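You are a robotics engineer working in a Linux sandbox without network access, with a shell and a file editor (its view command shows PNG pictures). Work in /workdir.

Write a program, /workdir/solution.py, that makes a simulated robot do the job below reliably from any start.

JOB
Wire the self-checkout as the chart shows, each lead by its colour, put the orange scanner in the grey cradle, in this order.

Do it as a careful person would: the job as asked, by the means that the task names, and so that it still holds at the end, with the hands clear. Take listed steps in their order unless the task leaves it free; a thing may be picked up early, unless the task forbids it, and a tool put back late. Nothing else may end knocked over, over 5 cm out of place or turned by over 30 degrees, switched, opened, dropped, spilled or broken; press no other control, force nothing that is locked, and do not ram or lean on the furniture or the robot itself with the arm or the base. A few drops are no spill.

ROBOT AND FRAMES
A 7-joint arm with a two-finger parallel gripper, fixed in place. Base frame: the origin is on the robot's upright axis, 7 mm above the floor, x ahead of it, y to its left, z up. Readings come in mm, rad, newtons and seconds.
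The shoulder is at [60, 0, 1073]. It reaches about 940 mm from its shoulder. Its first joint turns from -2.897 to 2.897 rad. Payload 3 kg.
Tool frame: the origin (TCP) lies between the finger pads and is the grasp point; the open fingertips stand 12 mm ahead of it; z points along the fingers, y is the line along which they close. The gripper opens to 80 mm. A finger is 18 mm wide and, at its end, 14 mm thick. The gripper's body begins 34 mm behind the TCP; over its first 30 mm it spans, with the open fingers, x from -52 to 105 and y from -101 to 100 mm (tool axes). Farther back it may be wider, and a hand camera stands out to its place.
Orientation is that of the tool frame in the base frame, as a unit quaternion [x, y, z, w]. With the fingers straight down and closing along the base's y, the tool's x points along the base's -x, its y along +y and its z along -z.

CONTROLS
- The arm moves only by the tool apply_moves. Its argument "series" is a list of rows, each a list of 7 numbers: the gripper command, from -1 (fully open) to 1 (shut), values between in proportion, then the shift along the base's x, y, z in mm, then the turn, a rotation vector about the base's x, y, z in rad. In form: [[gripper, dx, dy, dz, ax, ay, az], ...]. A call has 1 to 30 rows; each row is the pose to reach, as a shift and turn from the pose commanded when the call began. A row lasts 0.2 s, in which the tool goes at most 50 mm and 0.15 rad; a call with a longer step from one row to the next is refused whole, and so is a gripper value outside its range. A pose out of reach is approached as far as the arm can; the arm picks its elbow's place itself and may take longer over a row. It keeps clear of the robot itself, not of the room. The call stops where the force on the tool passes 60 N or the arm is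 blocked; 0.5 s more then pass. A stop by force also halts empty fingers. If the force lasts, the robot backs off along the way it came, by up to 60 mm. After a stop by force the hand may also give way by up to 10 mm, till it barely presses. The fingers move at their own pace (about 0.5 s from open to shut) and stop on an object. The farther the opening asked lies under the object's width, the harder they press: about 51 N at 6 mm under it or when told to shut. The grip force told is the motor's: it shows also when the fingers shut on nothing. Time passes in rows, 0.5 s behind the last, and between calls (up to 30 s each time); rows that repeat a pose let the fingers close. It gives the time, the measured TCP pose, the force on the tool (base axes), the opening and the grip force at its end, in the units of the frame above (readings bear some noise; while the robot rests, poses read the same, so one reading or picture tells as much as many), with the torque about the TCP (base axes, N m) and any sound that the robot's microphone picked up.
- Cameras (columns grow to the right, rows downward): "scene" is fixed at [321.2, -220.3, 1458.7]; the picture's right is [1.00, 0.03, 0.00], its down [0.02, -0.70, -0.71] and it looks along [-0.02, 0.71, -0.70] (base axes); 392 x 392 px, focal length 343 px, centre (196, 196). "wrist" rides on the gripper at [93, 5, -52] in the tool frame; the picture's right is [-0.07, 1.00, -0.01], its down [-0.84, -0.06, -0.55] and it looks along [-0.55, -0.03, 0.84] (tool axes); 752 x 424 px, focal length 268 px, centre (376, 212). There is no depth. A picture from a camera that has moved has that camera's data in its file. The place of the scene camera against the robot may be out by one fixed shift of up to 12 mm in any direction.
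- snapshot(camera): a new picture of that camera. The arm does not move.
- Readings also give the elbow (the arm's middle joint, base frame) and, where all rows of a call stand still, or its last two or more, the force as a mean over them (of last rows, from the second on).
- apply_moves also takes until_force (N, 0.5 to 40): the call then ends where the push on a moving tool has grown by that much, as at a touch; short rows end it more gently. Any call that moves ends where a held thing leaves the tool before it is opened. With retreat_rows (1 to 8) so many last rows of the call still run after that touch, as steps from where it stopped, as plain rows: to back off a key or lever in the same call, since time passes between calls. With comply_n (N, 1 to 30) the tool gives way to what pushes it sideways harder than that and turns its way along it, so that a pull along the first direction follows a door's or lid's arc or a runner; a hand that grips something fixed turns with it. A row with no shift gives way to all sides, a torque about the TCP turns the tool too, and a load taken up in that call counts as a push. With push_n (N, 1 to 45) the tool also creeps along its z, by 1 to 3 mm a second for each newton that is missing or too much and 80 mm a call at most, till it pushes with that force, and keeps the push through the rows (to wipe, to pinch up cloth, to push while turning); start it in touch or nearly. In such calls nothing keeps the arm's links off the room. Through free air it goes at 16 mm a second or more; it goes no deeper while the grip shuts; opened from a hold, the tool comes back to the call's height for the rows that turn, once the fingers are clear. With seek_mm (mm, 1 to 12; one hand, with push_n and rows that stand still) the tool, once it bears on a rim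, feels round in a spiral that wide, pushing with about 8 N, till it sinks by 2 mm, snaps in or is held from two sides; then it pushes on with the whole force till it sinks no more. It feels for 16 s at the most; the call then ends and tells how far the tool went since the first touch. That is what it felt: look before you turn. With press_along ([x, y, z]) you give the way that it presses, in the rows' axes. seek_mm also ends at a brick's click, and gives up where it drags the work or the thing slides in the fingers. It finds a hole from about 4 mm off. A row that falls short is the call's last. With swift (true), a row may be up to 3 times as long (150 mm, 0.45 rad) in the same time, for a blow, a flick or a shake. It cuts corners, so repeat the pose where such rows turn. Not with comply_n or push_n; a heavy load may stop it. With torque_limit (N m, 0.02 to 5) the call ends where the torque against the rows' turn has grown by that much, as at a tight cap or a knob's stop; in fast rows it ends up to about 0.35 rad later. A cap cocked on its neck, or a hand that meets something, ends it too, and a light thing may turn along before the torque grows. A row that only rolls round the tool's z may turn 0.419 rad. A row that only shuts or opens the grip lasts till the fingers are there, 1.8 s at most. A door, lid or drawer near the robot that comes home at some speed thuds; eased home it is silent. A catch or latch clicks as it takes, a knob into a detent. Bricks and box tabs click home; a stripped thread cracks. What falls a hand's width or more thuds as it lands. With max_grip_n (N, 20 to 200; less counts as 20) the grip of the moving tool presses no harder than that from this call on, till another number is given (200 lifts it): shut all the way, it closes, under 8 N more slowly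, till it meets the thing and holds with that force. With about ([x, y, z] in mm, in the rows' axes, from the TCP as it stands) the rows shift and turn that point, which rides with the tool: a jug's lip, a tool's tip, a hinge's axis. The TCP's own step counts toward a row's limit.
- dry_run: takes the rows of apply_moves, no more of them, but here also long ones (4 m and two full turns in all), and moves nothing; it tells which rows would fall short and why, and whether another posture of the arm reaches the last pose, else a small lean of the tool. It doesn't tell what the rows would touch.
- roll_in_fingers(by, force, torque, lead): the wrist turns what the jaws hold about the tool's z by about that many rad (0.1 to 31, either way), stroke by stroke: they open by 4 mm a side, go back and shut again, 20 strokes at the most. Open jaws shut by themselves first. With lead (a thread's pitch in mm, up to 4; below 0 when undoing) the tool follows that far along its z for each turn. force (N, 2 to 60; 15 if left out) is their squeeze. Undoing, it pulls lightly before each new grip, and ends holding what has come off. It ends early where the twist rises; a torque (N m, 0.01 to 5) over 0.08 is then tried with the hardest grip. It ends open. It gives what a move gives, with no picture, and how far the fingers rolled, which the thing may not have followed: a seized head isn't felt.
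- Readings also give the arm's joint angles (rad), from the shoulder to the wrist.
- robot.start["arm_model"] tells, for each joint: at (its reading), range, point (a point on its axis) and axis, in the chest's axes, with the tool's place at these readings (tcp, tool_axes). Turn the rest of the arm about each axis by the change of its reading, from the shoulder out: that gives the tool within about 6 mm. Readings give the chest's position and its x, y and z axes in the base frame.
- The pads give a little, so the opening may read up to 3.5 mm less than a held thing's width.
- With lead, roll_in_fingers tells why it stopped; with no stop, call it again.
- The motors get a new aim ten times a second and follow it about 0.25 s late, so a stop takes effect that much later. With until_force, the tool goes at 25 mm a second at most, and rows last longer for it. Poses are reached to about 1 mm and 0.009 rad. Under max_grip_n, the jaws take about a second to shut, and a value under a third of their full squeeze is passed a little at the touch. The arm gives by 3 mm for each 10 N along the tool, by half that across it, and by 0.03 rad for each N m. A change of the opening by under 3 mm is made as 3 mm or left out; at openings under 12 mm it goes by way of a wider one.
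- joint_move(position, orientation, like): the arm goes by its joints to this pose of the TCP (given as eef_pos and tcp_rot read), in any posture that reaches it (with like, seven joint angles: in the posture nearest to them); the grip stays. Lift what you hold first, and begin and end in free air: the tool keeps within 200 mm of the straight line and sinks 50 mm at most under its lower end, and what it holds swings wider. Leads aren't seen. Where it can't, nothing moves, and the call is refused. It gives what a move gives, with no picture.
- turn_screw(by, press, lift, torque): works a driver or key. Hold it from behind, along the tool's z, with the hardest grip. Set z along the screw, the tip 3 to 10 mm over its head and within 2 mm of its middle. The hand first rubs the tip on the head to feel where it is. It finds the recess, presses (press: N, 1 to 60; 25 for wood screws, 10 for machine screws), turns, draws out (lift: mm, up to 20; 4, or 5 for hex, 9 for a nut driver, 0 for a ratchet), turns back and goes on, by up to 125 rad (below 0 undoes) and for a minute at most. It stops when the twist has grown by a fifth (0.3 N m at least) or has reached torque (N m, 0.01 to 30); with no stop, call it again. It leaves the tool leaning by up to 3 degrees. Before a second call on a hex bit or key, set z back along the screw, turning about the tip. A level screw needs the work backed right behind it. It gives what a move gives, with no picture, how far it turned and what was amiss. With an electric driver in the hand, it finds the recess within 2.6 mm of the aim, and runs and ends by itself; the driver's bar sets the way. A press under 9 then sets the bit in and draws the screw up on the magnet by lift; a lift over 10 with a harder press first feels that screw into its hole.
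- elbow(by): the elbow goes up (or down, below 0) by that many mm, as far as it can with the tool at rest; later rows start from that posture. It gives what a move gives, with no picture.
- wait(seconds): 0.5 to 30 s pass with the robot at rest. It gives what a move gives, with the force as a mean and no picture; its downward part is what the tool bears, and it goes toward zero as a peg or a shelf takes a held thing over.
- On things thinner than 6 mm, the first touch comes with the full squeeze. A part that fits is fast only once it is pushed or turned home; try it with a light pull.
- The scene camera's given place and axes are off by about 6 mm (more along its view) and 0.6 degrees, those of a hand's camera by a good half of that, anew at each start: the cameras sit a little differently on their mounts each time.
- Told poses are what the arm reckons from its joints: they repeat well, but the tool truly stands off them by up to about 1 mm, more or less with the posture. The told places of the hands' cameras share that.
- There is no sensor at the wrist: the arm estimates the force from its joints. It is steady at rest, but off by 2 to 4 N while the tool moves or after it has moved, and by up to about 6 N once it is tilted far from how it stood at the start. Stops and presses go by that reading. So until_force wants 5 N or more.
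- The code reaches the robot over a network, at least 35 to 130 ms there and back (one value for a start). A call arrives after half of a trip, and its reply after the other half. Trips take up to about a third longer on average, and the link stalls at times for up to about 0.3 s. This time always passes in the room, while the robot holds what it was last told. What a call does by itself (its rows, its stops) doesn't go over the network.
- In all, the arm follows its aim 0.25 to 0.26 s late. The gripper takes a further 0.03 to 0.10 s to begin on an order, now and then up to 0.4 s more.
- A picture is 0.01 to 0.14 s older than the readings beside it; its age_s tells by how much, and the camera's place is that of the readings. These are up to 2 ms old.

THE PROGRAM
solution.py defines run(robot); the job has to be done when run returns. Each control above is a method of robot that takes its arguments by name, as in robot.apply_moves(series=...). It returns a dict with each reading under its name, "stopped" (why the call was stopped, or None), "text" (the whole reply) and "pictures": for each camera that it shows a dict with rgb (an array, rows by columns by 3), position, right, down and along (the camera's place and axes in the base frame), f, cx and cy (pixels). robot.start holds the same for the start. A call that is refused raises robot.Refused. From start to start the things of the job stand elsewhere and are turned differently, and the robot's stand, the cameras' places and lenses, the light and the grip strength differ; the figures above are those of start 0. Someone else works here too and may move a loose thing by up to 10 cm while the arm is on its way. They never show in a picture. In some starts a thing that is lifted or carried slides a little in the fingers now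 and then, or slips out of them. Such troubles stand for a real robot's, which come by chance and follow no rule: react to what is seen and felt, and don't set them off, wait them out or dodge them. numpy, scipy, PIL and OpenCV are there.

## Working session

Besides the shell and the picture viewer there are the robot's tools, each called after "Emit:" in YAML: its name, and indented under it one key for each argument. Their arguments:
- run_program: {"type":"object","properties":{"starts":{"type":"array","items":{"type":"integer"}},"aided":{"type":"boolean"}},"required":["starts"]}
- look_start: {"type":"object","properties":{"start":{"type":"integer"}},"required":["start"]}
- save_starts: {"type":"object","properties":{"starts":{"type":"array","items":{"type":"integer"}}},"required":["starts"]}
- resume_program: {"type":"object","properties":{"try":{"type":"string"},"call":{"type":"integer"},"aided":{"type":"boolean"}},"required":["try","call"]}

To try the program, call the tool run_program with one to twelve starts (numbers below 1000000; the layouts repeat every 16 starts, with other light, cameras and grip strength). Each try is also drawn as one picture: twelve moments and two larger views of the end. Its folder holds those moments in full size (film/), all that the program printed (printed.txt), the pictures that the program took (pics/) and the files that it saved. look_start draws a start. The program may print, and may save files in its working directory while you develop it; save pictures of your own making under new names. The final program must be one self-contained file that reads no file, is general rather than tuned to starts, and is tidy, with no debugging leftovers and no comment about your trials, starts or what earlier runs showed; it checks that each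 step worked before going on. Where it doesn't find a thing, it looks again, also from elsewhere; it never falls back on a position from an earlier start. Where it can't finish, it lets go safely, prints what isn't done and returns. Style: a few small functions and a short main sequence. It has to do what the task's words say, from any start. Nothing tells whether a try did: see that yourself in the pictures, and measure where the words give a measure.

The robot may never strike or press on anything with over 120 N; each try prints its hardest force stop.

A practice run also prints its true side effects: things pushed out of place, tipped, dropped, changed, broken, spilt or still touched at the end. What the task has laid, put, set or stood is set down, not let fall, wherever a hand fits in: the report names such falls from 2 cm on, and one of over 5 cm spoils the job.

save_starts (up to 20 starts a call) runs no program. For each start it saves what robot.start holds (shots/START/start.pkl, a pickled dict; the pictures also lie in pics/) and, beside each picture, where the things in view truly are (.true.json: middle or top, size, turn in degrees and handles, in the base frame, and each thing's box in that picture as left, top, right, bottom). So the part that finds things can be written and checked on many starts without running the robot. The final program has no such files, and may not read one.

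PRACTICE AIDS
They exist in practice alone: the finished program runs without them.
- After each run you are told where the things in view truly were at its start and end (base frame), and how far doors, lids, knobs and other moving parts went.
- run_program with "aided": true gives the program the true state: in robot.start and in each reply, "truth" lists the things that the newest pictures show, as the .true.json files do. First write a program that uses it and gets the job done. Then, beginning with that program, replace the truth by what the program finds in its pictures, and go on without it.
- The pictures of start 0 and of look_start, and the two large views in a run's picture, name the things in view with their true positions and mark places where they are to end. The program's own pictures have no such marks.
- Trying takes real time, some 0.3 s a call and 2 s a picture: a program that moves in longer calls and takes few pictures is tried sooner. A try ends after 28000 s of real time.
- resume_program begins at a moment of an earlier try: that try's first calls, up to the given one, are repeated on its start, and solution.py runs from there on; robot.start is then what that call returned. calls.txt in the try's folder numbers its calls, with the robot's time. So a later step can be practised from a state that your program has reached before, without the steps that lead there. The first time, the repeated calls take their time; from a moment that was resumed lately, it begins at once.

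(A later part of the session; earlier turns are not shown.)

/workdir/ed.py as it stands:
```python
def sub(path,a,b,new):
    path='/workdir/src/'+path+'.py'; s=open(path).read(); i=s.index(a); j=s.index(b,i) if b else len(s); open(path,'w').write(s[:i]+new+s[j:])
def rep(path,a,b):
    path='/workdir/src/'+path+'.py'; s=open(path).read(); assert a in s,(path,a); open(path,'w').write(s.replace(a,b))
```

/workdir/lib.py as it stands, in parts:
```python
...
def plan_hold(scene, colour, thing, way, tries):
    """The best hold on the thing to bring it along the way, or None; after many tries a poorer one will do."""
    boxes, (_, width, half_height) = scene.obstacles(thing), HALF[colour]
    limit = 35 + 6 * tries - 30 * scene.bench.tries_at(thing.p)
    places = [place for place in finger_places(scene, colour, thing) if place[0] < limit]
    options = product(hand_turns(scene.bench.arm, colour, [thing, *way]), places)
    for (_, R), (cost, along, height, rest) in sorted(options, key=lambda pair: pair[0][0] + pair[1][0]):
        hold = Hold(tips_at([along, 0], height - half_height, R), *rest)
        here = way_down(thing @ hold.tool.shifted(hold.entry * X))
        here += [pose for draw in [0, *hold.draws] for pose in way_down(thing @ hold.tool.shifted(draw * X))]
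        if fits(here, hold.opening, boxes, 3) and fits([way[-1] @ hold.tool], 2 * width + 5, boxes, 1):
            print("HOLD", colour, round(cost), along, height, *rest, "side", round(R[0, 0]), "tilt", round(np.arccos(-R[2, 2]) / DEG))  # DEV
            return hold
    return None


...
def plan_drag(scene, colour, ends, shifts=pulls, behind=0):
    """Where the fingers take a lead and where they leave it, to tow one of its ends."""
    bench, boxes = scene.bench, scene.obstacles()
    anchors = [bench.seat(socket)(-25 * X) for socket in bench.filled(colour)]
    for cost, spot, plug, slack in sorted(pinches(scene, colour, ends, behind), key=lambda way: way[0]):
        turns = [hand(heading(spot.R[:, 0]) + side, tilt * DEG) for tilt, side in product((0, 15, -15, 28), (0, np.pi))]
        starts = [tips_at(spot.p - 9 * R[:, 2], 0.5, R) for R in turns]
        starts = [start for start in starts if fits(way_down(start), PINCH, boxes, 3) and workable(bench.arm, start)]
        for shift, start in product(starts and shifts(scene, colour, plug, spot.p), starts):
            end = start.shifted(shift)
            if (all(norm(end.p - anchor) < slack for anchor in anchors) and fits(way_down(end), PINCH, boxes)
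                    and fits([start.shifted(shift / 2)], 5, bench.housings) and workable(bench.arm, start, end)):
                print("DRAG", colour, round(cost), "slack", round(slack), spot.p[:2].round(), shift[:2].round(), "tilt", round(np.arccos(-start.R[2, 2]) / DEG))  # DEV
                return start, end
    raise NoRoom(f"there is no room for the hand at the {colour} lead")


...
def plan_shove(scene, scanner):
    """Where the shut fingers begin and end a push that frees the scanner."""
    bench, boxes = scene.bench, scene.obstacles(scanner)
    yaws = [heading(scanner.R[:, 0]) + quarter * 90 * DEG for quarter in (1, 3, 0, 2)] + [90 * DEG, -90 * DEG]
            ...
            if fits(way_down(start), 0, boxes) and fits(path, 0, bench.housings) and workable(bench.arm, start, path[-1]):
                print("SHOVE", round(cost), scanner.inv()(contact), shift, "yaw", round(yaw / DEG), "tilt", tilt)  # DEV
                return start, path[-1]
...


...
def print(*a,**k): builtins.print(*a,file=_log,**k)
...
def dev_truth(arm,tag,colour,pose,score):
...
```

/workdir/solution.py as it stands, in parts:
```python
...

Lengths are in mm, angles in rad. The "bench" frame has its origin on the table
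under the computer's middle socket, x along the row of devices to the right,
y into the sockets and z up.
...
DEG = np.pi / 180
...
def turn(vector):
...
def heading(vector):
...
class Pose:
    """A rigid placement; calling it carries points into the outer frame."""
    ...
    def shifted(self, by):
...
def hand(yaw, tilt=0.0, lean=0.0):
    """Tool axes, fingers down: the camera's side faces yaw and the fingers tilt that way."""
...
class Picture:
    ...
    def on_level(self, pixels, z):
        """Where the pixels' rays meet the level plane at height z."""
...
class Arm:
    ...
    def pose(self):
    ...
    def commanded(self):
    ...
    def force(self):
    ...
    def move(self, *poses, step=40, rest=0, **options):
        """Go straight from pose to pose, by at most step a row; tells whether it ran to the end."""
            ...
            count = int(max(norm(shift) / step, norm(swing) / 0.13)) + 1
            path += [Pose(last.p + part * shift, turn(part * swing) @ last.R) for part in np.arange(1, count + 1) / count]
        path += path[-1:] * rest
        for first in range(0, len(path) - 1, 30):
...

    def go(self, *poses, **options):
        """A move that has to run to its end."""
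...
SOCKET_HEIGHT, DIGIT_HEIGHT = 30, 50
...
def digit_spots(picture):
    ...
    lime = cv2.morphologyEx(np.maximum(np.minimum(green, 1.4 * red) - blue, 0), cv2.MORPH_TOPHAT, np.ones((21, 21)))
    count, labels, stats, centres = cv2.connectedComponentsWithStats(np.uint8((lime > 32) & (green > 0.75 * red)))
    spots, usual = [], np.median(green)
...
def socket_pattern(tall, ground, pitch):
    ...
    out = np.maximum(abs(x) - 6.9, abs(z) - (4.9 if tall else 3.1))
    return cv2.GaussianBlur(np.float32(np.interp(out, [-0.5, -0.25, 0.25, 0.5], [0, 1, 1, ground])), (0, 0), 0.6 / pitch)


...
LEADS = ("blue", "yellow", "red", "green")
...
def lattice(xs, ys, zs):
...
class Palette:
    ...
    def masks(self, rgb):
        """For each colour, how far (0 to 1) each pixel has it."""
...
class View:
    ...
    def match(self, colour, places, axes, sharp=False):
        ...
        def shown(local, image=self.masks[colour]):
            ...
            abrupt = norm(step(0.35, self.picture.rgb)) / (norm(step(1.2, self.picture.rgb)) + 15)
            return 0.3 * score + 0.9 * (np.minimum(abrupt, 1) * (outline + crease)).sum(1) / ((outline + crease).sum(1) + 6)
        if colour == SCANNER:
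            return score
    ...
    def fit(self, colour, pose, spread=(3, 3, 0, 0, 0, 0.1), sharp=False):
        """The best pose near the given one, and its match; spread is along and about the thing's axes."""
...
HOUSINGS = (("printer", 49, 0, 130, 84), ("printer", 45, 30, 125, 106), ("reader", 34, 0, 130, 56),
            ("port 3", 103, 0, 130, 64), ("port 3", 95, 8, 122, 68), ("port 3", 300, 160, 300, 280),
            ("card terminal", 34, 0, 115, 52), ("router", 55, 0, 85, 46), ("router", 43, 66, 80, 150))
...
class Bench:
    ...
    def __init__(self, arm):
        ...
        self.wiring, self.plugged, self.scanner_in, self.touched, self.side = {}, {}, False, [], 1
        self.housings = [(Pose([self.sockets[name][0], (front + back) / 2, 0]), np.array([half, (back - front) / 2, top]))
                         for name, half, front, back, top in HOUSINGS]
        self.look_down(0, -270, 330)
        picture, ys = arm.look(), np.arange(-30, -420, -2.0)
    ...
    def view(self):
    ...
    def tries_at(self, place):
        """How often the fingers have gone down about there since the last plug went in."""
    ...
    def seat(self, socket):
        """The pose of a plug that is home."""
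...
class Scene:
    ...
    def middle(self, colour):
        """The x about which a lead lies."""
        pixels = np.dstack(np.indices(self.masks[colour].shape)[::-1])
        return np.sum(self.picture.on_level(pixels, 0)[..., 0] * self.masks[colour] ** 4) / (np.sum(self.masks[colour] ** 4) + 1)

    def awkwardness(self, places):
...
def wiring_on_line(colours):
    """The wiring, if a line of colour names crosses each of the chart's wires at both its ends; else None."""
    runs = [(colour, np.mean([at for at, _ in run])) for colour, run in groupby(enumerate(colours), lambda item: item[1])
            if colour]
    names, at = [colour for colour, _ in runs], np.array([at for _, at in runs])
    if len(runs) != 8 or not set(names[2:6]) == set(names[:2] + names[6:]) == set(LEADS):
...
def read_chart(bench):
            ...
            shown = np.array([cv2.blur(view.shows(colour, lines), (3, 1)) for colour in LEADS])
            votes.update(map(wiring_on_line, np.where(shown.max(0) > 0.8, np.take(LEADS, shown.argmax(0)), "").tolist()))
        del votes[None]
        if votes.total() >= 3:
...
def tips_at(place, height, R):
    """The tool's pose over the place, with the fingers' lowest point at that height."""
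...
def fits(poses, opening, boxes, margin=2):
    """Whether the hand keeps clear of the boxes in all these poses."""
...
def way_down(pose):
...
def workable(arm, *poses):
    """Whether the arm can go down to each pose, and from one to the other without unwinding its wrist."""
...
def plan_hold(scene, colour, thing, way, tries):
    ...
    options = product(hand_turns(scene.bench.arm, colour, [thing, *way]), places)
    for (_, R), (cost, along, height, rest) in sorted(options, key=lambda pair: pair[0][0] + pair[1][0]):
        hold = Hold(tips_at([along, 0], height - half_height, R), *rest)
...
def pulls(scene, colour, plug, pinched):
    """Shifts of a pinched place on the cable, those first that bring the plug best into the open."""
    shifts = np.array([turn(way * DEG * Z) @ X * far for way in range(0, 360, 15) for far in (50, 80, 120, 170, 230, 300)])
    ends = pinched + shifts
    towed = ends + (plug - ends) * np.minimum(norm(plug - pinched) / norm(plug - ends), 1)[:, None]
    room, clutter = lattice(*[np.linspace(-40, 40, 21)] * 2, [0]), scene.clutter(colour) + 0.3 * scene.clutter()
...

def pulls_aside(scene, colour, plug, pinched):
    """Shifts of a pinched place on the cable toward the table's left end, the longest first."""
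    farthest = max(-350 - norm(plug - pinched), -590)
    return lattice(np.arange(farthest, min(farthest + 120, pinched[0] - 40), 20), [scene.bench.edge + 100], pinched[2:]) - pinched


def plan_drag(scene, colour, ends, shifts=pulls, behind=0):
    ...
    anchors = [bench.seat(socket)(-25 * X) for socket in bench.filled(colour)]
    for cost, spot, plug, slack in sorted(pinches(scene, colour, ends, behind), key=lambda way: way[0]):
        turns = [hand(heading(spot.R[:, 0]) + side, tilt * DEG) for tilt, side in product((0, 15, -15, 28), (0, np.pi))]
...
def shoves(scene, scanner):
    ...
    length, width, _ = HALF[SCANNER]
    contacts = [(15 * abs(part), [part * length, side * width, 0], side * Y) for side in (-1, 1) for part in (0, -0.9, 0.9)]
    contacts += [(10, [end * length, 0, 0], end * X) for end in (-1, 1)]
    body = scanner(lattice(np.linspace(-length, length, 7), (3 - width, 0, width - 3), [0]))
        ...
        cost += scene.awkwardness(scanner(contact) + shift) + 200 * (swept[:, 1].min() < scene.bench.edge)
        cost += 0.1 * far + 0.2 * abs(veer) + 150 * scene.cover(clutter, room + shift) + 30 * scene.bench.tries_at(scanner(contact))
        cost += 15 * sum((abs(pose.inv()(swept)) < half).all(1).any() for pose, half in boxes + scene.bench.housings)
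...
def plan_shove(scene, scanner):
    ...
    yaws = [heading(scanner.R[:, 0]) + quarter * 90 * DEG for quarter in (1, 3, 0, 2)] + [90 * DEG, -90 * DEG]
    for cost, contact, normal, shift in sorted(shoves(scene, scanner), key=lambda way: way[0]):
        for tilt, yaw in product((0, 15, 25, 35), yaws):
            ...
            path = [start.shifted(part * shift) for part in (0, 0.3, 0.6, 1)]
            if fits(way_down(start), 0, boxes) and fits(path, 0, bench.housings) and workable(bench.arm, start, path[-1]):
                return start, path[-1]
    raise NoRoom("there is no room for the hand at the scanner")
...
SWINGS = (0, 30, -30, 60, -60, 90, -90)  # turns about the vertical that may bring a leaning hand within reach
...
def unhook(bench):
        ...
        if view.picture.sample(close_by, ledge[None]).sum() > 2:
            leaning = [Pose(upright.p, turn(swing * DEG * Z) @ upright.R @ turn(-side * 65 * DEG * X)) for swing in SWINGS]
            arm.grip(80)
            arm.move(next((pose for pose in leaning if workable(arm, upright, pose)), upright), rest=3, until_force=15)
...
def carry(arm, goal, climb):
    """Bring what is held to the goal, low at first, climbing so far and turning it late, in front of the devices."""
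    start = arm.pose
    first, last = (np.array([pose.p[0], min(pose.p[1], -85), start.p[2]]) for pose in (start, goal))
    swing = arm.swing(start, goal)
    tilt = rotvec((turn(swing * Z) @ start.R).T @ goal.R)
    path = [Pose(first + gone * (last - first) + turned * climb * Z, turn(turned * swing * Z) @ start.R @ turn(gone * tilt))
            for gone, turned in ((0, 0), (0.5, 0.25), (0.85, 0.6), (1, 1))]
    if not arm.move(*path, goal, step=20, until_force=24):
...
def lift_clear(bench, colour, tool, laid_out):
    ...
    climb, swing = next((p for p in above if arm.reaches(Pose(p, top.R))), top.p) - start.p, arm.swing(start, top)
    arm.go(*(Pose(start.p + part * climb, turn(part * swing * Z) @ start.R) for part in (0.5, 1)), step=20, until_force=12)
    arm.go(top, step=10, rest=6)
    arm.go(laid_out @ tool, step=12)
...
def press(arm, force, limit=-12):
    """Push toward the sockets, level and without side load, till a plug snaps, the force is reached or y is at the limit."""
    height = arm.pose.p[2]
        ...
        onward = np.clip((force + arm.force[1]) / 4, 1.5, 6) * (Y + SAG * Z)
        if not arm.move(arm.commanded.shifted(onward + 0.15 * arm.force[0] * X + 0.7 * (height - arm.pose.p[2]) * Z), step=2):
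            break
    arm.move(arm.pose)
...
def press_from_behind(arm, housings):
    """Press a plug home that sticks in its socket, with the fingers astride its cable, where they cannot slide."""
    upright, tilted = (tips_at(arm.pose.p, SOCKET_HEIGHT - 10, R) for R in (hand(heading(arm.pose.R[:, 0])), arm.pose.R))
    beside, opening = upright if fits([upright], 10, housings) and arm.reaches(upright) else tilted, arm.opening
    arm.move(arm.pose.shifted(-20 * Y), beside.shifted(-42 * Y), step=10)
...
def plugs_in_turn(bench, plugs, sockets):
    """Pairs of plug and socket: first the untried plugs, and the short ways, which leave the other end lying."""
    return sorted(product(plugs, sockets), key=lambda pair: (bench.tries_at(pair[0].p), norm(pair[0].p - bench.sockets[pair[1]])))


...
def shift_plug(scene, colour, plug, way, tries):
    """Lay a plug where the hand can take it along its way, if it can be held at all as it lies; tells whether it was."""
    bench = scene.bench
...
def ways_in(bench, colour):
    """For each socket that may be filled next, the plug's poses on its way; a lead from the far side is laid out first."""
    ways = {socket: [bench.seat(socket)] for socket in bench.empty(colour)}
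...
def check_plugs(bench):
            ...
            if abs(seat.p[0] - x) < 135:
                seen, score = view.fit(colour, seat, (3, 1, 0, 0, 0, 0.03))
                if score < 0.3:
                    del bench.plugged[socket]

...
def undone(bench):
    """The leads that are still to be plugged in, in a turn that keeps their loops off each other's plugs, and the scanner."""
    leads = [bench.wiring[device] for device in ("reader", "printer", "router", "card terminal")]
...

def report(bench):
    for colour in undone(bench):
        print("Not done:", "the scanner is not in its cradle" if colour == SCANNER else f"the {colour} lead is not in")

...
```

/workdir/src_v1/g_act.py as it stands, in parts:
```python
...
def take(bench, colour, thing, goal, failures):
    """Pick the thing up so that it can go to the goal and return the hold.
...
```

```bash
cd /workdir && python3 - <<'EOF'
from ed import *
rep('b_arm','''            path += [Pose(last.p + part * shift, turn(part * swing) @ last.R) for part in np.arange(1, count + 1) / count]
''','''            parts = np.arange(1, count + 1) / count
            path += [Pose(last.p + part * shift, turn(part * swing) @ last.R) for part in parts]
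''')
rep('c_survey','''    return cv2.GaussianBlur(np.float32(np.interp(out, [-0.5, -0.25, 0.25, 0.5], [0, 1, 1, ground])), (0, 0), 0.6 / pitch)
''','''    pattern = np.interp(out, [-0.5, -0.25, 0.25, 0.5], [0, 1, 1, ground])
    return cv2.GaussianBlur(np.float32(pattern), (0, 0), 0.6 / pitch)
''')
rep('c_survey','count, labels, stats, centres =','*_, stats, centres =')
rep('d_see','''            return 0.3 * score + 0.9 * (np.minimum(abrupt, 1) * (outline + crease)).sum(1) / ((outline + crease).sum(1) + 6)
''','''            weights = outline + crease
            return 0.3 * score + 0.9 * (np.minimum(abrupt, 1) * weights).sum(1) / (weights.sum(1) + 6)
''')
rep('e_bench','''        self.housings = [(Pose([self.sockets[name][0], (front + back) / 2, 0]), np.array([half, (back - front) / 2, top]))
                         for name, half, front, back, top in HOUSINGS]
''','''        self.housings = [(Pose([self.sockets[name][0], (front + back) / 2, 0]),
                          np.array([half, (back - front) / 2, top])) for name, half, front, back, top in HOUSINGS]
''')
rep('e_bench','''        pixels = np.dstack(np.indices(self.masks[colour].shape)[::-1])
        return np.sum(self.picture.on_level(pixels, 0)[..., 0] * self.masks[colour] ** 4) / (np.sum(self.masks[colour] ** 4) + 1)
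''','''        weights = self.masks[colour] ** 4
        xs = self.picture.on_level(np.dstack(np.indices(weights.shape)[::-1]), 0)[..., 0]
        return np.sum(xs * weights) / (weights.sum() + 1)
''')
rep('e_bench','''    runs = [(colour, np.mean([at for at, _ in run])) for colour, run in groupby(enumerate(colours), lambda item: item[1])
            if colour]
''','''    runs = [(colour, np.mean([at for at, _ in run]))
            for colour, run in groupby(enumerate(colours), lambda item: item[1]) if colour]
''')
rep('e_bench','''            votes.update(map(wiring_on_line, np.where(shown.max(0) > 0.8, np.take(LEADS, shown.argmax(0)), "").tolist()))
''','''            names = np.where(shown.max(0) > 0.8, np.take(LEADS, shown.argmax(0)), "")
            votes.update(map(wiring_on_line, names.tolist()))
''')
rep('f_plan','''    shifts = np.array([turn(way * DEG * Z) @ X * far for way in range(0, 360, 15) for far in (50, 80, 120, 170, 230, 300)])
''','''    shifts = np.array([turn(way * DEG * Z) @ X * far
                       for way in range(0, 360, 15) for far in (50, 80, 120, 170, 230, 300)])
''')
rep('f_plan','def pulls_aside(scene, colour,','def pulls_aside(scene, _colour,')
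rep('f_plan','''    return lattice(np.arange(farthest, min(farthest + 120, pinched[0] - 40), 20), [scene.bench.edge + 100], pinched[2:]) - pinched
''','''    xs = np.arange(farthest, min(farthest + 120, pinched[0] - 40), 20)
    return lattice(xs, [scene.bench.edge + 100], pinched[2:]) - pinched
''')
rep('f_plan','''side * Y) for side in (-1, 1) for part in (0, -0.9, 0.9)]''','''side * Y)
                for side in (-1, 1) for part in (0, -0.9, 0.9)]''')
rep('f_plan',''' + 30 * scene.bench.tries_at(scanner(contact))''','''
        cost += 30 * scene.bench.tries_at(scanner(contact))''')
rep('f_plan','''            if fits(way_down(start), 0, boxes) and fits(path, 0, bench.housings) and workable(bench.arm, start, path[-1]):
''','''            if (fits(way_down(start), 0, boxes) and fits(path, 0, bench.housings)
                    and workable(bench.arm, start, path[-1])):
''')
rep('f_plan','for (_, R), (cost, along, height, rest) in','for (_, R), (_, along, height, rest) in')
rep('f_plan','print("HOLD", colour, round(cost)','print("HOLD", colour, round(_)')
rep('f_plan','for cost, spot, plug, slack in sorted','for _, spot, plug, slack in sorted')
rep('f_plan','print("DRAG", colour, round(cost)','print("DRAG", colour, round(_)')
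rep('f_plan','for cost, contact, normal, shift in sorted','for _, contact, normal, shift in sorted')
rep('f_plan','print("SHOVE", round(cost)','print("SHOVE", round(_)')
rep('g_act','''            leaning = [Pose(upright.p, turn(swing * DEG * Z) @ upright.R @ turn(-side * 65 * DEG * X)) for swing in SWINGS]
''','''            R = upright.R @ turn(-side * 65 * DEG * X)
            leaning = [Pose(upright.p, turn(swing * DEG * Z) @ R) for swing in SWINGS]
''')
rep('g_act','''turned * climb * Z, turn(turned * swing * Z)''','''turned * climb * Z,
                 turn(turned * swing * Z)''')
rep('g_act','''    arm.go(*(Pose(start.p + part * climb, turn(part * swing * Z) @ start.R) for part in (0.5, 1)), step=20, until_force=12)
''','''    path = [Pose(start.p + part * climb, turn(part * swing * Z) @ start.R) for part in (0.5, 1)]
    arm.go(*path, step=20, until_force=12)
''')
rep('g_act','''"""Push toward the sockets, level and without side load, till a plug snaps, the force is reached or y is at the limit."""''','''"""Push toward the sockets, level and without side load, till a plug snaps or the force or y's limit is reached."""''')
rep('g_act','''        if not arm.move(arm.commanded.shifted(onward + 0.15 * arm.force[0] * X + 0.7 * (height - arm.pose.p[2]) * Z), step=2):
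''','''        centring = 0.15 * arm.force[0] * X + 0.7 * (height - arm.pose.p[2]) * Z
        if not arm.move(arm.commanded.shifted(onward + centring), step=2):
''')
rep('g_act','''    upright, tilted = (tips_at(arm.pose.p, SOCKET_HEIGHT - 10, R) for R in (hand(heading(arm.pose.R[:, 0])), arm.pose.R))
''','''    start = arm.pose
    upright, tilted = (tips_at(start.p, SOCKET_HEIGHT - 10, R) for R in (hand(heading(start.R[:, 0])), start.R))
''')
rep('g_act','''    return sorted(product(plugs, sockets), key=lambda''','''    return sorted(product(plugs, sockets),
                  key=lambda''')
rep('g_act','"""Lay a plug where the hand can take it along its way, if it can be held at all as it lies; tells whether it was."""','"""Lay a plug where the hand can take it along its way; tells whether it could be held for that."""')
rep('g_act','''"""For each socket that may be filled next, the plug's poses on its way; a lead from the far side is laid out first."""''','''"""The plug's poses on its way to each socket that may come next; a lead from the far side is laid out first."""''')
rep('g_act','''"""The leads that are still to be plugged in, in a turn that keeps their loops off each other's plugs, and the scanner."""''','''"""What is left: the leads, in a turn that keeps their loops off each other's plugs, and then the scanner."""''')
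rep('g_act','''                seen, score = view.fit(colour, seat, (3, 1, 0, 0, 0, 0.03))
                dev_truth(bench.arm, "check " + socket + str((seen.p - seat.p).round(1)), colour, seat, score)  # DEV
''','''                _, score = view.fit(colour, seat, (3, 1, 0, 0, 0, 0.03))
                dev_truth(bench.arm, "check " + socket + str((_.p - seat.p).round(1)), colour, seat, score)  # DEV
''')
rep('a_base','''
Lengths are in mm''','''
The hand camera finds the sockets and reads the chart. Each plug is found anew,
towed into the open if need be, and pushed into its socket till it snaps or
withstands a light pull. The scanner waits at the table's end till the leads are in.

Lengths are in mm''')
rep('g_act','''def report(bench):
''','''def report(bench):
    print("Plugged in:", ", ".join(f"{colour} at {socket}" for socket, colour in bench.plugged.items()) or "nothing")
''')
EOF
./mk && ./fin && python3 -c "import solution" && grep -n "print(\|open(\|DEV\|dev_\|truth" solution.py; cp -r src src_v6; cat runs/087_start149/calls.txt | sed -n '175,178p' | cut -c1-200; ls runs/087_start149
```

```text
once ['__call__', '_colour', '__matmul__']
undefined set()
unused pulls_aside {'_colour'}
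1428 lines
1349:        print("Trying again:", trouble)
1410:    print("Plugged in:", ", ".join(f"{colour} at {socket}" for socket, colour in bench.plugged.items()) or "nothing")
1412:        print("Not done:", "the scanner is not in its cradle" if colour == SCANNER else f"the {colour} lead is not in")
1421:        print("Not done: neither the leads nor the scanner, as", trouble)
175 333.0 s apply_moves
176 334.8 s joint_move
177 334.8 s snapshot
178 335.9 s apply_moves
cal.pkl
calls.txt
film
film.png
kept.pkl
log.txt
pics
printed.txt
solution.py
```

Emit:
run_program:
  starts: [2000,2001,2002,2003,2004,2005,2006,2007,2008,2009,2010,2011]

```text
start 2000: the program ran to its end; ended at 760 s after 361 calls; force stops 0; side effects: none; picture: runs/088_start2000/film.png
truly, at the start (base frame, mm): red lead middle [428.0, 97.0, 733.0]; red plug middle [331.0, 230.0, 739.0], turned 34.0 degrees; red plug middle [414.0, 240.0, 739.0], turned 15.0 degrees; yellow lead middle [85.0, 654.0, 736.0]; yellow plug middle [195.0, 591.0, 739.0], turned -146.0 degrees; yellow plug middle [243.0, 604.0, 739.0], turned -112.0 degrees; green lead middle [200.0, 607.0, 737.0]; green plug middle [287.0, 484.0, 739.0], turned -132.0 degrees; green plug middle [324.0, 525.0, 739.0], turned -132.0 degrees; blue lead middle [592.0, 295.0, 736.0]; blue plug middle [450.0, 341.0, 740.0], turned 78.0 degrees; blue plug middle [471.0, 388.0, 740.0], turned 84.0 degrees; orange scanner middle [365.0, 386.0, 746.0], turned -47.0 degrees; grey cradle top [360.0, 698.0, 779.0], turned -47.0 degrees
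truly, at the end (base frame, mm): red lead middle [191.0, 562.0, 744.0]; red plug middle [201.0, 748.0, 763.0], turned -46.0 degrees; red plug middle [383.0, 555.0, 763.0], turned -47.0 degrees; yellow lead middle [252.0, 481.0, 743.0]; yellow plug middle [410.0, 526.0, 763.0], turned -47.0 degrees; yellow plug middle [300.0, 641.0, 763.0], turned -45.0 degrees; green lead middle [440.0, 290.0, 745.0]; green plug middle [574.0, 349.0, 763.0], turned -46.0 degrees; green plug middle [465.0, 467.0, 763.0], turned -46.0 degrees; blue lead middle [499.0, 264.0, 745.0]; blue plug middle [675.0, 246.0, 763.0], turned -47.0 degrees; blue plug middle [494.0, 439.0, 763.0], turned -45.0 degrees; orange scanner middle [360.0, 699.0, 792.0], turned -47.0 degrees; grey cradle top [360.0, 698.0, 779.0], turned -47.0 degrees
Plugged in: yellow at reader, yellow at port 2, red at printer, red at port 1, blue at port 5, blue at router, green at card terminal, green at port 4

start 2001: the program ran to its end; ended at 796 s after 400 calls; force stops 0; side effects: none; picture: runs/088_start2001/film.png
truly, at the start (base frame, mm): red lead middle [572.0, 84.0, 743.0]; red plug middle [457.0, 189.0, 745.0], turned 30.0 degrees; red plug middle [505.0, 216.0, 745.0], turned 31.0 degrees; yellow lead middle [232.0, 485.0, 744.0]; yellow plug middle [377.0, 409.0, 745.0], turned -94.0 degrees; yellow plug middle [378.0, 492.0, 745.0], turned -102.0 degrees; green lead middle [166.0, 466.0, 745.0]; green plug middle [209.0, 305.0, 745.0], turned -165.0 degrees; green plug middle [216.0, 358.0, 747.0], turned 169.0 degrees; blue lead middle [502.0, 152.0, 742.0]; blue plug middle [358.0, 210.0, 746.0], turned 58.0 degrees; blue plug middle [387.0, 256.0, 746.0], turned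 58.0 degrees; orange scanner middle [542.0, 300.0, 752.0], turned 29.0 degrees; grey cradle top [415.0, 578.0, 785.0], turned -44.0 degrees
truly, at the end (base frame, mm): red lead middle [307.0, 468.0, 755.0]; red plug middle [445.0, 436.0, 768.0], turned -44.0 degrees; red plug middle [254.0, 620.0, 769.0], turned -44.0 degrees; yellow lead middle [321.0, 370.0, 750.0]; yellow plug middle [359.0, 519.0, 769.0], turned -43.0 degrees; yellow plug middle [474.0, 409.0, 769.0], turned -45.0 degrees; green lead middle [501.0, 189.0, 749.0]; green plug middle [647.0, 242.0, 768.0], turned -44.0 degrees; green plug middle [532.0, 353.0, 769.0], turned -43.0 degrees; blue lead middle [659.0, 165.0, 751.0]; blue plug middle [753.0, 143.0, 769.0], turned -44.0 degrees; blue plug middle [562.0, 327.0, 769.0], turned -43.0 degrees; orange scanner middle [415.0, 579.0, 798.0], turned 136.0 degrees; grey cradle top [415.0, 578.0, 785.0], turned -44.0 degrees
Trying again: the fingers did not shut on the cable alone
Plugged in: yellow at reader, yellow at port 2, red at printer, red at port 1, blue at port 5, blue at router, green at card terminal, green at port 4

start 2002: the program ran to its end; ended at 907 s after 428 calls; force stops 0; side effects: none; picture: runs/088_start2002/film.png
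truly, at the start (base frame, mm): red lead middle [593.0, 130.0, 743.0]; red plug middle [473.0, 143.0, 747.0], turned 87.0 degrees; red plug middle [449.0, 230.0, 747.0], turned 52.0 degrees; yellow lead middle [241.0, 552.0, 743.0]; yellow plug middle [336.0, 426.0, 747.0], turned -140.0 degrees; yellow plug middle [336.0, 452.0, 747.0], turned -123.0 degrees; green lead middle [244.0, 371.0, 744.0]; green plug middle [351.0, 245.0, 747.0], turned -161.0 degrees; green plug middle [311.0, 270.0, 747.0], turned -134.0 degrees; blue lead middle [612.0, 161.0, 745.0]; blue plug middle [514.0, 209.0, 748.0], turned 9.0 degrees; blue plug middle [508.0, 306.0, 748.0], turned 46.0 degrees; orange scanner middle [428.0, 347.0, 754.0], turned -10.0 degrees; grey cradle top [393.0, 634.0, 787.0], turned -40.0 degrees
truly, at the end (base frame, mm): red lead middle [293.0, 517.0, 757.0]; red plug middle [433.0, 494.0, 771.0], turned -39.0 degrees; red plug middle [229.0, 664.0, 771.0], turned -40.0 degrees; yellow lead middle [307.0, 410.0, 751.0]; yellow plug middle [464.0, 469.0, 771.0], turned -41.0 degrees; yellow plug middle [341.0, 571.0, 770.0], turned -38.0 degrees; green lead middle [506.0, 248.0, 750.0]; green plug middle [649.0, 316.0, 771.0], turned -40.0 degrees; green plug middle [525.0, 417.0, 770.0], turned -39.0 degrees; blue lead middle [669.0, 243.0, 752.0]; blue plug middle [762.0, 225.0, 771.0], turned -40.0 degrees; blue plug middle [558.0, 393.0, 771.0], turned -39.0 degrees; orange scanner middle [393.0, 633.0, 800.0], turned 141.0 degrees; grey cradle top [393.0, 634.0, 787.0], turned -40.0 degrees
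Plugged in: yellow at reader, yellow at port 2, red at printer, red at port 1, blue at port 5, blue at router, green at card terminal, green at port 4

start 2003: the program ran to its end; ended at 980 s after 569 calls; force stops 0; side effects: sc green lead a on the floor; sc green lead b on the floor; picture: runs/088_start2003/film.png
truly, at the start (base frame, mm): red lead middle [570.0, 144.0, 746.0]; red plug middle [453.0, 214.0, 748.0], turned 55.0 degrees; red plug middle [471.0, 277.0, 748.0], turned 32.0 degrees; yellow lead middle [395.0, 635.0, 744.0]; yellow plug middle [371.0, 491.0, 748.0], turned 151.0 degrees; yellow plug middle [464.0, 496.0, 748.0], turned -173.0 degrees; green lead middle [226.0, 480.0, 744.0]; green plug middle [322.0, 368.0, 748.0], turned -114.0 degrees; green plug middle [357.0, 404.0, 748.0], turned -118.0 degrees; blue lead middle [665.0, 155.0, 746.0]; blue plug middle [582.0, 269.0, 749.0], turned -25.0 degrees; blue plug middle [640.0, 305.0, 749.0], turned 45.0 degrees; orange scanner middle [511.0, 362.0, 755.0], turned 128.0 degrees; grey cradle top [533.0, 649.0, 788.0], turned -51.0 degrees
truly, at the end (base frame, mm): red lead middle [353.0, 530.0, 753.0]; red plug middle [379.0, 712.0, 772.0], turned -51.0 degrees; red plug middle [543.0, 504.0, 772.0], turned -51.0 degrees; yellow lead middle [418.0, 452.0, 753.0]; yellow plug middle [470.0, 598.0, 771.0], turned -51.0 degrees; yellow plug middle [569.0, 474.0, 772.0], turned -52.0 degrees; green lead middle [38.0, 536.0, 20.0]; green plug middle [14.0, 717.0, 9.0], turned -174.0 degrees; green plug middle [-123.0, 459.0, 11.0], turned -87.0 degrees; blue lead middle [628.0, 188.0, 753.0]; blue plug middle [646.0, 381.0, 772.0], turned -52.0 degrees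; blue plug middle [811.0, 174.0, 771.0], turned -51.0 degrees; orange scanner middle [534.0, 649.0, 801.0], turned 129.0 degrees; grey cradle top [533.0, 649.0, 788.0], turned -51.0 degrees
Trying again: the fingers did not shut on the cable alone
Trying again: no plug of the green lead is found where the hand can take it
Trying again: no plug of the green lead is found where the hand can take it
Trying again: no plug of the green lead is found where the hand can take it
Trying again: no plug of the green lead is found where the hand can take it
Trying again: no plug of the green lead is found where the hand can take it
Trying again: no plug of the green lead is found where the hand can take it
Trying again: no plug of the green lead is found where the hand can take it
Trying again: no plug of the green lead is found where the hand can take it
Trying again: no plug of the green lead is found where the hand can take it
Trying again: no plug of the green lead is found where the hand can take it
Trying again: no plug of the green lead is found where the hand can take it
Trying again: no plug of the green lead is found where the hand can take it
Trying again: no plug of the green lead is found where the hand can take it
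Trying again: no plug of the green lead is found where the hand can take it
Trying again: no plug of the green lead is found where the hand can take it
Trying again: no plug of the green lead is found where the hand can take it
Plugged in: yellow at reader, yellow at port 2, red at printer, red at port 1, blue at router, blue at port 5
Not done: the green lead is not in

start 2004: the program ran to its end; ended at 730 s after 353 calls; force stops 0; side effects: none; picture: runs/088_start2004/film.png
truly, at the start (base frame, mm): red lead middle [538.0, 67.0, 742.0]; red plug middle [410.0, 158.0, 746.0], turned 65.0 degrees; red plug middle [485.0, 210.0, 746.0], turned 30.0 degrees; yellow lead middle [236.0, 594.0, 742.0]; yellow plug middle [330.0, 465.0, 746.0], turned -126.0 degrees; yellow plug middle [342.0, 503.0, 746.0], turned -158.0 degrees; green lead middle [89.0, 556.0, 742.0]; green plug middle [167.0, 415.0, 746.0], turned -146.0 degrees; green plug middle [222.0, 492.0, 746.0], turned -105.0 degrees; blue lead middle [725.0, 203.0, 763.0]; blue plug middle [559.0, 221.0, 747.0], turned 76.0 degrees; blue plug middle [626.0, 232.0, 747.0], turned 132.0 degrees; orange scanner middle [358.0, 396.0, 753.0], turned 111.0 degrees; grey cradle top [419.0, 657.0, 786.0], turned -50.0 degrees
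truly, at the end (base frame, mm): red lead middle [297.0, 561.0, 756.0]; red plug middle [434.0, 513.0, 770.0], turned -50.0 degrees; red plug middle [263.0, 716.0, 770.0], turned -50.0 degrees; yellow lead middle [303.0, 458.0, 751.0]; yellow plug middle [356.0, 604.0, 769.0], turned -49.0 degrees; yellow plug middle [459.0, 482.0, 770.0], turned -50.0 degrees; green lead middle [511.0, 333.0, 763.0]; green plug middle [510.0, 420.0, 770.0], turned -50.0 degrees; green plug middle [613.0, 298.0, 770.0], turned -50.0 degrees; blue lead middle [527.0, 267.0, 767.0]; blue plug middle [538.0, 391.0, 770.0], turned 130.0 degrees; blue plug middle [706.0, 188.0, 770.0], turned -53.0 degrees; orange scanner middle [421.0, 656.0, 799.0], turned 130.0 degrees; grey cradle top [419.0, 657.0, 786.0], turned -50.0 degrees; wiring chart middle [731.0, 585.0, 881.0], turned -53.0 degrees
Plugged in: yellow at reader, yellow at port 2, red at printer, red at port 1, blue at router, blue at port 5, green at card terminal, green at port 4

start 2005: the program ran to its end; ended at 1160 s after 562 calls; force stops 0; side effects: none; picture: runs/088_start2005/film.png
truly, at the start (base frame, mm): red lead middle [569.0, 180.0, 742.0]; red plug middle [468.0, 289.0, 745.0], turned 22.0 degrees; red plug middle [495.0, 313.0, 745.0], turned 42.0 degrees; yellow lead middle [254.0, 651.0, 742.0]; yellow plug middle [347.0, 516.0, 745.0], turned -133.0 degrees; yellow plug middle [384.0, 586.0, 745.0], turned -126.0 degrees; green lead middle [223.0, 575.0, 742.0]; green plug middle [259.0, 425.0, 745.0], turned -174.0 degrees; green plug middle [319.0, 463.0, 745.0], turned -159.0 degrees; blue lead middle [611.0, 315.0, 742.0]; blue plug middle [488.0, 430.0, 746.0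], turned 43.0 degrees; blue plug middle [540.0, 429.0, 746.0], turned 45.0 degrees; orange scanner middle [402.0, 344.0, 752.0], turned 148.0 degrees; grey cradle top [470.0, 699.0, 785.0], turned -45.0 degrees
truly, at the end (base frame, mm): red lead middle [306.0, 558.0, 750.0]; red plug middle [310.0, 745.0, 769.0], turned -45.0 degrees; red plug middle [496.0, 557.0, 769.0], turned -46.0 degrees; yellow lead middle [399.0, 488.0, 753.0]; yellow plug middle [412.0, 638.0, 770.0], turned -38.0 degrees; yellow plug middle [524.0, 528.0, 770.0], turned -46.0 degrees; green lead middle [540.0, 305.0, 749.0]; green plug middle [693.0, 357.0, 769.0], turned -46.0 degrees; green plug middle [580.0, 470.0, 768.0], turned -45.0 degrees; blue lead middle [677.0, 271.0, 761.0]; blue plug middle [610.0, 443.0, 769.0], turned 137.0 degrees; blue plug middle [795.0, 254.0, 770.0], turned -46.0 degrees; orange scanner middle [472.0, 698.0, 798.0], turned -46.0 degrees; grey cradle top [470.0, 699.0, 785.0], turned -45.0 degrees
Trying again: the carrying was stopped in row 10: the force on the tool changed by as much as was asked; the commanded pose now lies on the row's line, as far along as the tool got
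Trying again: the fingers came down on something
Trying again: the fingers came down on something
Trying again: the fingers came down on something
Trying again: the fingers came down on something
Trying again: the fingers came down on something
Trying again: the fingers did not shut squarely on the blue thing
Trying again: the fingers did not shut squarely on the blue thing
Plugged in: yellow at reader, yellow at port 2, red at printer, red at port 1, blue at port 5, blue at router, green at card terminal, green at port 4

start 2006: the program ran to its end; ended at 801 s after 386 calls; force stops 0; side effects: none; picture: runs/088_start2006/film.png
truly, at the start (base frame, mm): red lead middle [456.0, -209.0, 750.0]; red plug middle [443.0, -57.0, 752.0], turned -5.0 degrees; red plug middle [498.0, -62.0, 752.0], turned -6.0 degrees; yellow lead middle [466.0, 295.0, 749.0]; yellow plug middle [505.0, 134.0, 752.0], turned -131.0 degrees; yellow plug middle [553.0, 194.0, 752.0], turned -176.0 degrees; green lead middle [415.0, 136.0, 750.0]; green plug middle [399.0, -30.0, 752.0], turned 160.0 degrees; green plug middle [400.0, 13.0, 752.0], turned 170.0 degrees; blue lead middle [474.0, -290.0, 751.0]; blue plug middle [545.0, -180.0, 755.0], turned -16.0 degrees; blue plug middle [571.0, -162.0, 753.0], turned -26.0 degrees; orange scanner middle [585.0, -31.0, 759.0], turned -162.0 degrees; grey cradle top [691.0, 207.0, 792.0], turned -91.0 degrees
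truly, at the end (base frame, mm): red lead middle [520.0, 223.0, 757.0]; red plug middle [608.0, 88.0, 776.0], turned -91.0 degrees; red plug middle [611.0, 354.0, 776.0], turned -93.0 degrees; yellow lead middle [474.0, 133.0, 757.0]; yellow plug middle [609.0, 207.0, 776.0], turned -88.0 degrees; yellow plug middle [607.0, 49.0, 776.0], turned -94.0 degrees; green lead middle [476.0, -137.0, 770.0]; green plug middle [605.0, -193.0, 776.0], turned -90.0 degrees; green plug middle [606.0, -33.0, 775.0], turned 90.0 degrees; blue lead middle [473.0, -192.0, 756.0]; blue plug middle [607.0, -73.0, 776.0], turned -90.0 degrees; blue plug middle [605.0, -337.0, 776.0], turned -91.0 degrees; orange scanner middle [691.0, 205.0, 805.0], turned -90.0 degrees; grey cradle top [691.0, 207.0, 792.0], turned -91.0 degrees
Plugged in: yellow at reader, yellow at port 2, red at printer, red at port 1, blue at port 5, blue at router, green at card terminal, green at port 4

start 2007: the program ran to its end; ended at 773 s after 394 calls; force stops 0; side effects: none; picture: runs/088_start2007/film.png
truly, at the start (base frame, mm): red lead middle [531.0, 265.0, 736.0]; red plug middle [379.0, 273.0, 739.0], turned 77.0 degrees; red plug middle [391.0, 326.0, 739.0], turned 77.0 degrees; yellow lead middle [321.0, 468.0, 736.0]; yellow plug middle [437.0, 404.0, 739.0], turned -105.0 degrees; yellow plug middle [477.0, 419.0, 739.0], turned -110.0 degrees; green lead middle [161.0, 599.0, 736.0]; green plug middle [283.0, 483.0, 739.0], turned -157.0 degrees; green plug middle [285.0, 581.0, 739.0], turned -135.0 degrees; blue lead middle [610.0, 250.0, 737.0]; blue plug middle [477.0, 368.0, 740.0], turned 47.0 degrees; blue plug middle [604.0, 392.0, 740.0],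 turned 30.0 degrees; orange scanner middle [326.0, 627.0, 746.0], turned 30.0 degrees; grey cradle top [406.0, 705.0, 779.0], turned -46.0 degrees
truly, at the end (base frame, mm): red lead middle [277.0, 593.0, 745.0]; red plug middle [430.0, 562.0, 763.0], turned -46.0 degrees; red plug middle [246.0, 754.0, 763.0], turned -47.0 degrees; yellow lead middle [306.0, 506.0, 745.0]; yellow plug middle [347.0, 649.0, 763.0], turned -45.0 degrees; yellow plug middle [457.0, 534.0, 763.0], turned -47.0 degrees; green lead middle [477.0, 305.0, 745.0]; green plug middle [623.0, 360.0, 763.0], turned -46.0 degrees; green plug middle [513.0, 476.0, 764.0], turned -46.0 degrees; blue lead middle [532.0, 260.0, 744.0]; blue plug middle [542.0, 448.0, 763.0], turned -46.0 degrees; blue plug middle [725.0, 257.0, 763.0], turned -47.0 degrees; orange scanner middle [408.0, 705.0, 792.0], turned 133.0 degrees; grey cradle top [406.0, 705.0, 779.0], turned -46.0 degrees
Plugged in: yellow at port 2, yellow at reader, red at printer, red at port 1, blue at router, blue at port 5, green at card terminal, green at port 4

start 2008: the program ran to its end; ended at 817 s after 394 calls; force stops 0; side effects: none; picture: runs/088_start2008/film.png
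truly, at the start (base frame, mm): red lead middle [571.0, 252.0, 744.0]; red plug middle [435.0, 309.0, 747.0], turned 74.0 degrees; red plug middle [457.0, 352.0, 747.0], turned 65.0 degrees; yellow lead middle [150.0, 714.0, 744.0]; yellow plug middle [308.0, 642.0, 747.0], turned -78.0 degrees; yellow plug middle [270.0, 729.0, 747.0], turned -140.0 degrees; green lead middle [98.0, 707.0, 745.0]; green plug middle [154.0, 585.0, 747.0], turned -110.0 degrees; green plug middle [209.0, 592.0, 748.0], turned -166.0 degrees; blue lead middle [625.0, 368.0, 744.0]; blue plug middle [460.0, 400.0, 748.0], turned 91.0 degrees; blue plug middle [541.0, 476.0, 748.0], turned 91.0 degrees; orange scanner middle [419.0, 519.0, 754.0], turned 125.0 degrees; grey cradle top [404.0, 787.0, 787.0], turned -46.0 degrees
truly, at the end (base frame, mm): red lead middle [291.0, 682.0, 758.0]; red plug middle [428.0, 643.0, 772.0], turned -46.0 degrees; red plug middle [245.0, 835.0, 771.0], turned -46.0 degrees; yellow lead middle [309.0, 577.0, 752.0]; yellow plug middle [346.0, 730.0, 771.0], turned -46.0 degrees; yellow plug middle [455.0, 614.0, 771.0], turned -47.0 degrees; green lead middle [469.0, 394.0, 752.0]; green plug middle [623.0, 442.0, 771.0], turned -46.0 degrees; green plug middle [512.0, 557.0, 772.0], turned -46.0 degrees; blue lead middle [526.0, 352.0, 753.0]; blue plug middle [541.0, 530.0, 771.0], turned -45.0 degrees; blue plug middle [725.0, 339.0, 771.0], turned -46.0 degrees; orange scanner middle [407.0, 786.0, 800.0], turned 134.0 degrees; grey cradle top [404.0, 787.0, 787.0], turned -46.0 degrees
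Plugged in: yellow at reader, yellow at port 2, red at printer, red at port 1, blue at port 5, blue at router, green at card terminal, green at port 4

start 2009: the program ran to its end; ended at 786 s after 356 calls; force stops 0; side effects: none; picture: runs/088_start2009/film.png
truly, at the start (base frame, mm): red lead middle [376.0, 205.0, 745.0]; red plug middle [246.0, 282.0, 748.0], turned 36.0 degrees; red plug middle [290.0, 336.0, 748.0], turned 47.0 degrees; yellow lead middle [111.0, 583.0, 746.0]; yellow plug middle [203.0, 423.0, 748.0], turned -142.0 degrees; yellow plug middle [233.0, 564.0, 748.0], turned -169.0 degrees; green lead middle [146.0, 508.0, 745.0]; green plug middle [272.0, 449.0, 748.0], turned -144.0 degrees; green plug middle [279.0, 482.0, 748.0], turned -131.0 degrees; blue lead middle [392.0, 270.0, 745.0]; blue plug middle [251.0, 336.0, 749.0], turned 55.0 degrees; blue plug middle [283.0, 381.0, 749.0], turned 55.0 degrees; orange scanner middle [325.0, 522.0, 755.0], turned -130.0 degrees; grey cradle top [305.0, 691.0, 788.0], turned -43.0 degrees
truly, at the end (base frame, mm): red lead middle [146.0, 544.0, 753.0]; red plug middle [144.0, 731.0, 772.0], turned -43.0 degrees; red plug middle [337.0, 549.0, 772.0], turned -44.0 degrees; yellow lead middle [334.0, 480.0, 762.0]; yellow plug middle [249.0, 631.0, 772.0], turned -42.0 degrees; yellow plug middle [365.0, 521.0, 771.0], turned -44.0 degrees; green lead middle [483.0, 342.0, 752.0]; green plug middle [423.0, 466.0, 772.0], turned -44.0 degrees; green plug middle [540.0, 356.0, 772.0], turned -43.0 degrees; blue lead middle [551.0, 277.0, 754.0]; blue plug middle [646.0, 258.0, 772.0], turned -43.0 degrees; blue plug middle [454.0, 440.0, 772.0], turned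 -42.0 degrees; orange scanner middle [305.0, 691.0, 801.0], turned -43.0 degrees
Plugged in: yellow at reader, yellow at port 2, red at printer, red at port 1, blue at port 5, blue at router, green at card terminal, green at port 4

start 2010: the program ran to its end; ended at 875 s after 428 calls; force stops 0; side effects: none; picture: runs/088_start2010/film.png
truly, at the start (base frame, mm): red lead middle [477.0, 299.0, 745.0]; red plug middle [342.0, 372.0, 748.0], turned 59.0 degrees; red plug middle [367.0, 388.0, 748.0], turned 76.0 degrees; yellow lead middle [193.0, 739.0, 745.0]; yellow plug middle [261.0, 626.0, 748.0], turned -118.0 degrees; yellow plug middle [314.0, 628.0, 748.0], turned -144.0 degrees; green lead middle [23.0, 610.0, 744.0]; green plug middle [167.0, 527.0, 748.0], turned -116.0 degrees; green plug middle [163.0, 596.0, 748.0], turned -111.0 degrees; blue lead middle [597.0, 342.0, 745.0]; blue plug middle [514.0, 442.0, 749.0], turned 36.0 degrees; blue plug middle [524.0, 494.0, 749.0], turned 54.0 degrees; orange scanner middle [370.0, 525.0, 755.0], turned 148.0 degrees; grey cradle top [350.0, 782.0, 788.0], turned -44.0 degrees
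truly, at the end (base frame, mm): red lead middle [241.0, 668.0, 759.0]; red plug middle [380.0, 640.0, 773.0], turned -44.0 degrees; red plug middle [188.0, 823.0, 773.0], turned -44.0 degrees; yellow lead middle [255.0, 574.0, 756.0]; yellow plug middle [409.0, 613.0, 772.0], turned 136.0 degrees; yellow plug middle [293.0, 723.0, 772.0], turned 137.0 degrees; green lead middle [496.0, 459.0, 756.0]; green plug middle [467.0, 557.0, 773.0], turned -43.0 degrees; green plug middle [583.0, 447.0, 773.0], turned -43.0 degrees; blue lead middle [523.0, 358.0, 754.0]; blue plug middle [689.0, 349.0, 772.0], turned -45.0 degrees; blue plug middle [498.0, 531.0, 773.0], turned -42.0 degrees; orange scanner middle [351.0, 782.0, 801.0], turned -44.0 degrees; grey cradle top [350.0, 782.0, 788.0], turned -44.0 degrees
Plugged in: yellow at reader, yellow at port 2, red at printer, red at port 1, blue at router, blue at port 5, green at card terminal, green at port 4

start 2011: the program ran to its end; ended at 793 s after 387 calls; force stops 0; side effects: none; picture: runs/088_start2011/film.png
truly, at the start (base frame, mm): red lead middle [366.0, 121.0, 751.0]; red plug middle [303.0, 273.0, 756.0], turned -1.0 degrees; red plug middle [370.0, 261.0, 756.0], turned 26.0 degrees; yellow lead middle [124.0, 563.0, 752.0]; yellow plug middle [197.0, 463.0, 756.0], turned -87.0 degrees; yellow plug middle [281.0, 505.0, 756.0], turned -94.0 degrees; green lead middle [33.0, 534.0, 752.0]; green plug middle [34.0, 396.0, 756.0], turned -145.0 degrees; green plug middle [171.0, 416.0, 756.0], turned -137.0 degrees; blue lead middle [455.0, 349.0, 752.0]; blue plug middle [327.0, 426.0, 757.0], turned 74.0 degrees; blue plug middle [351.0, 443.0, 757.0], turned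 87.0 degrees; orange scanner middle [217.0, 330.0, 763.0], turned -62.0 degrees; grey cradle top [252.0, 684.0, 796.0], turned -42.0 degrees
truly, at the end (base frame, mm): red lead middle [99.0, 531.0, 761.0]; red plug middle [90.0, 720.0, 780.0], turned -40.0 degrees; red plug middle [286.0, 543.0, 780.0], turned -42.0 degrees; yellow lead middle [151.0, 471.0, 760.0]; yellow plug middle [316.0, 516.0, 779.0], turned -42.0 degrees; yellow plug middle [197.0, 623.0, 780.0], turned -42.0 degrees; green lead middle [347.0, 293.0, 761.0]; green plug middle [494.0, 355.0, 780.0], turned -42.0 degrees; green plug middle [375.0, 462.0, 780.0], turned -41.0 degrees; blue lead middle [402.0, 262.0, 760.0]; blue plug middle [407.0, 437.0, 780.0], turned -41.0 degrees; blue plug middle [603.0, 260.0, 780.0], turned -42.0 degrees; orange scanner middle [253.0, 682.0, 809.0], turned -42.0 degrees; grey cradle top [252.0, 684.0, 796.0], turned -42.0 degrees
Plugged in: yellow at port 2, yellow at reader, red at printer, red at port 1, blue at port 5, blue at router, green at card terminal, green at port 4
```

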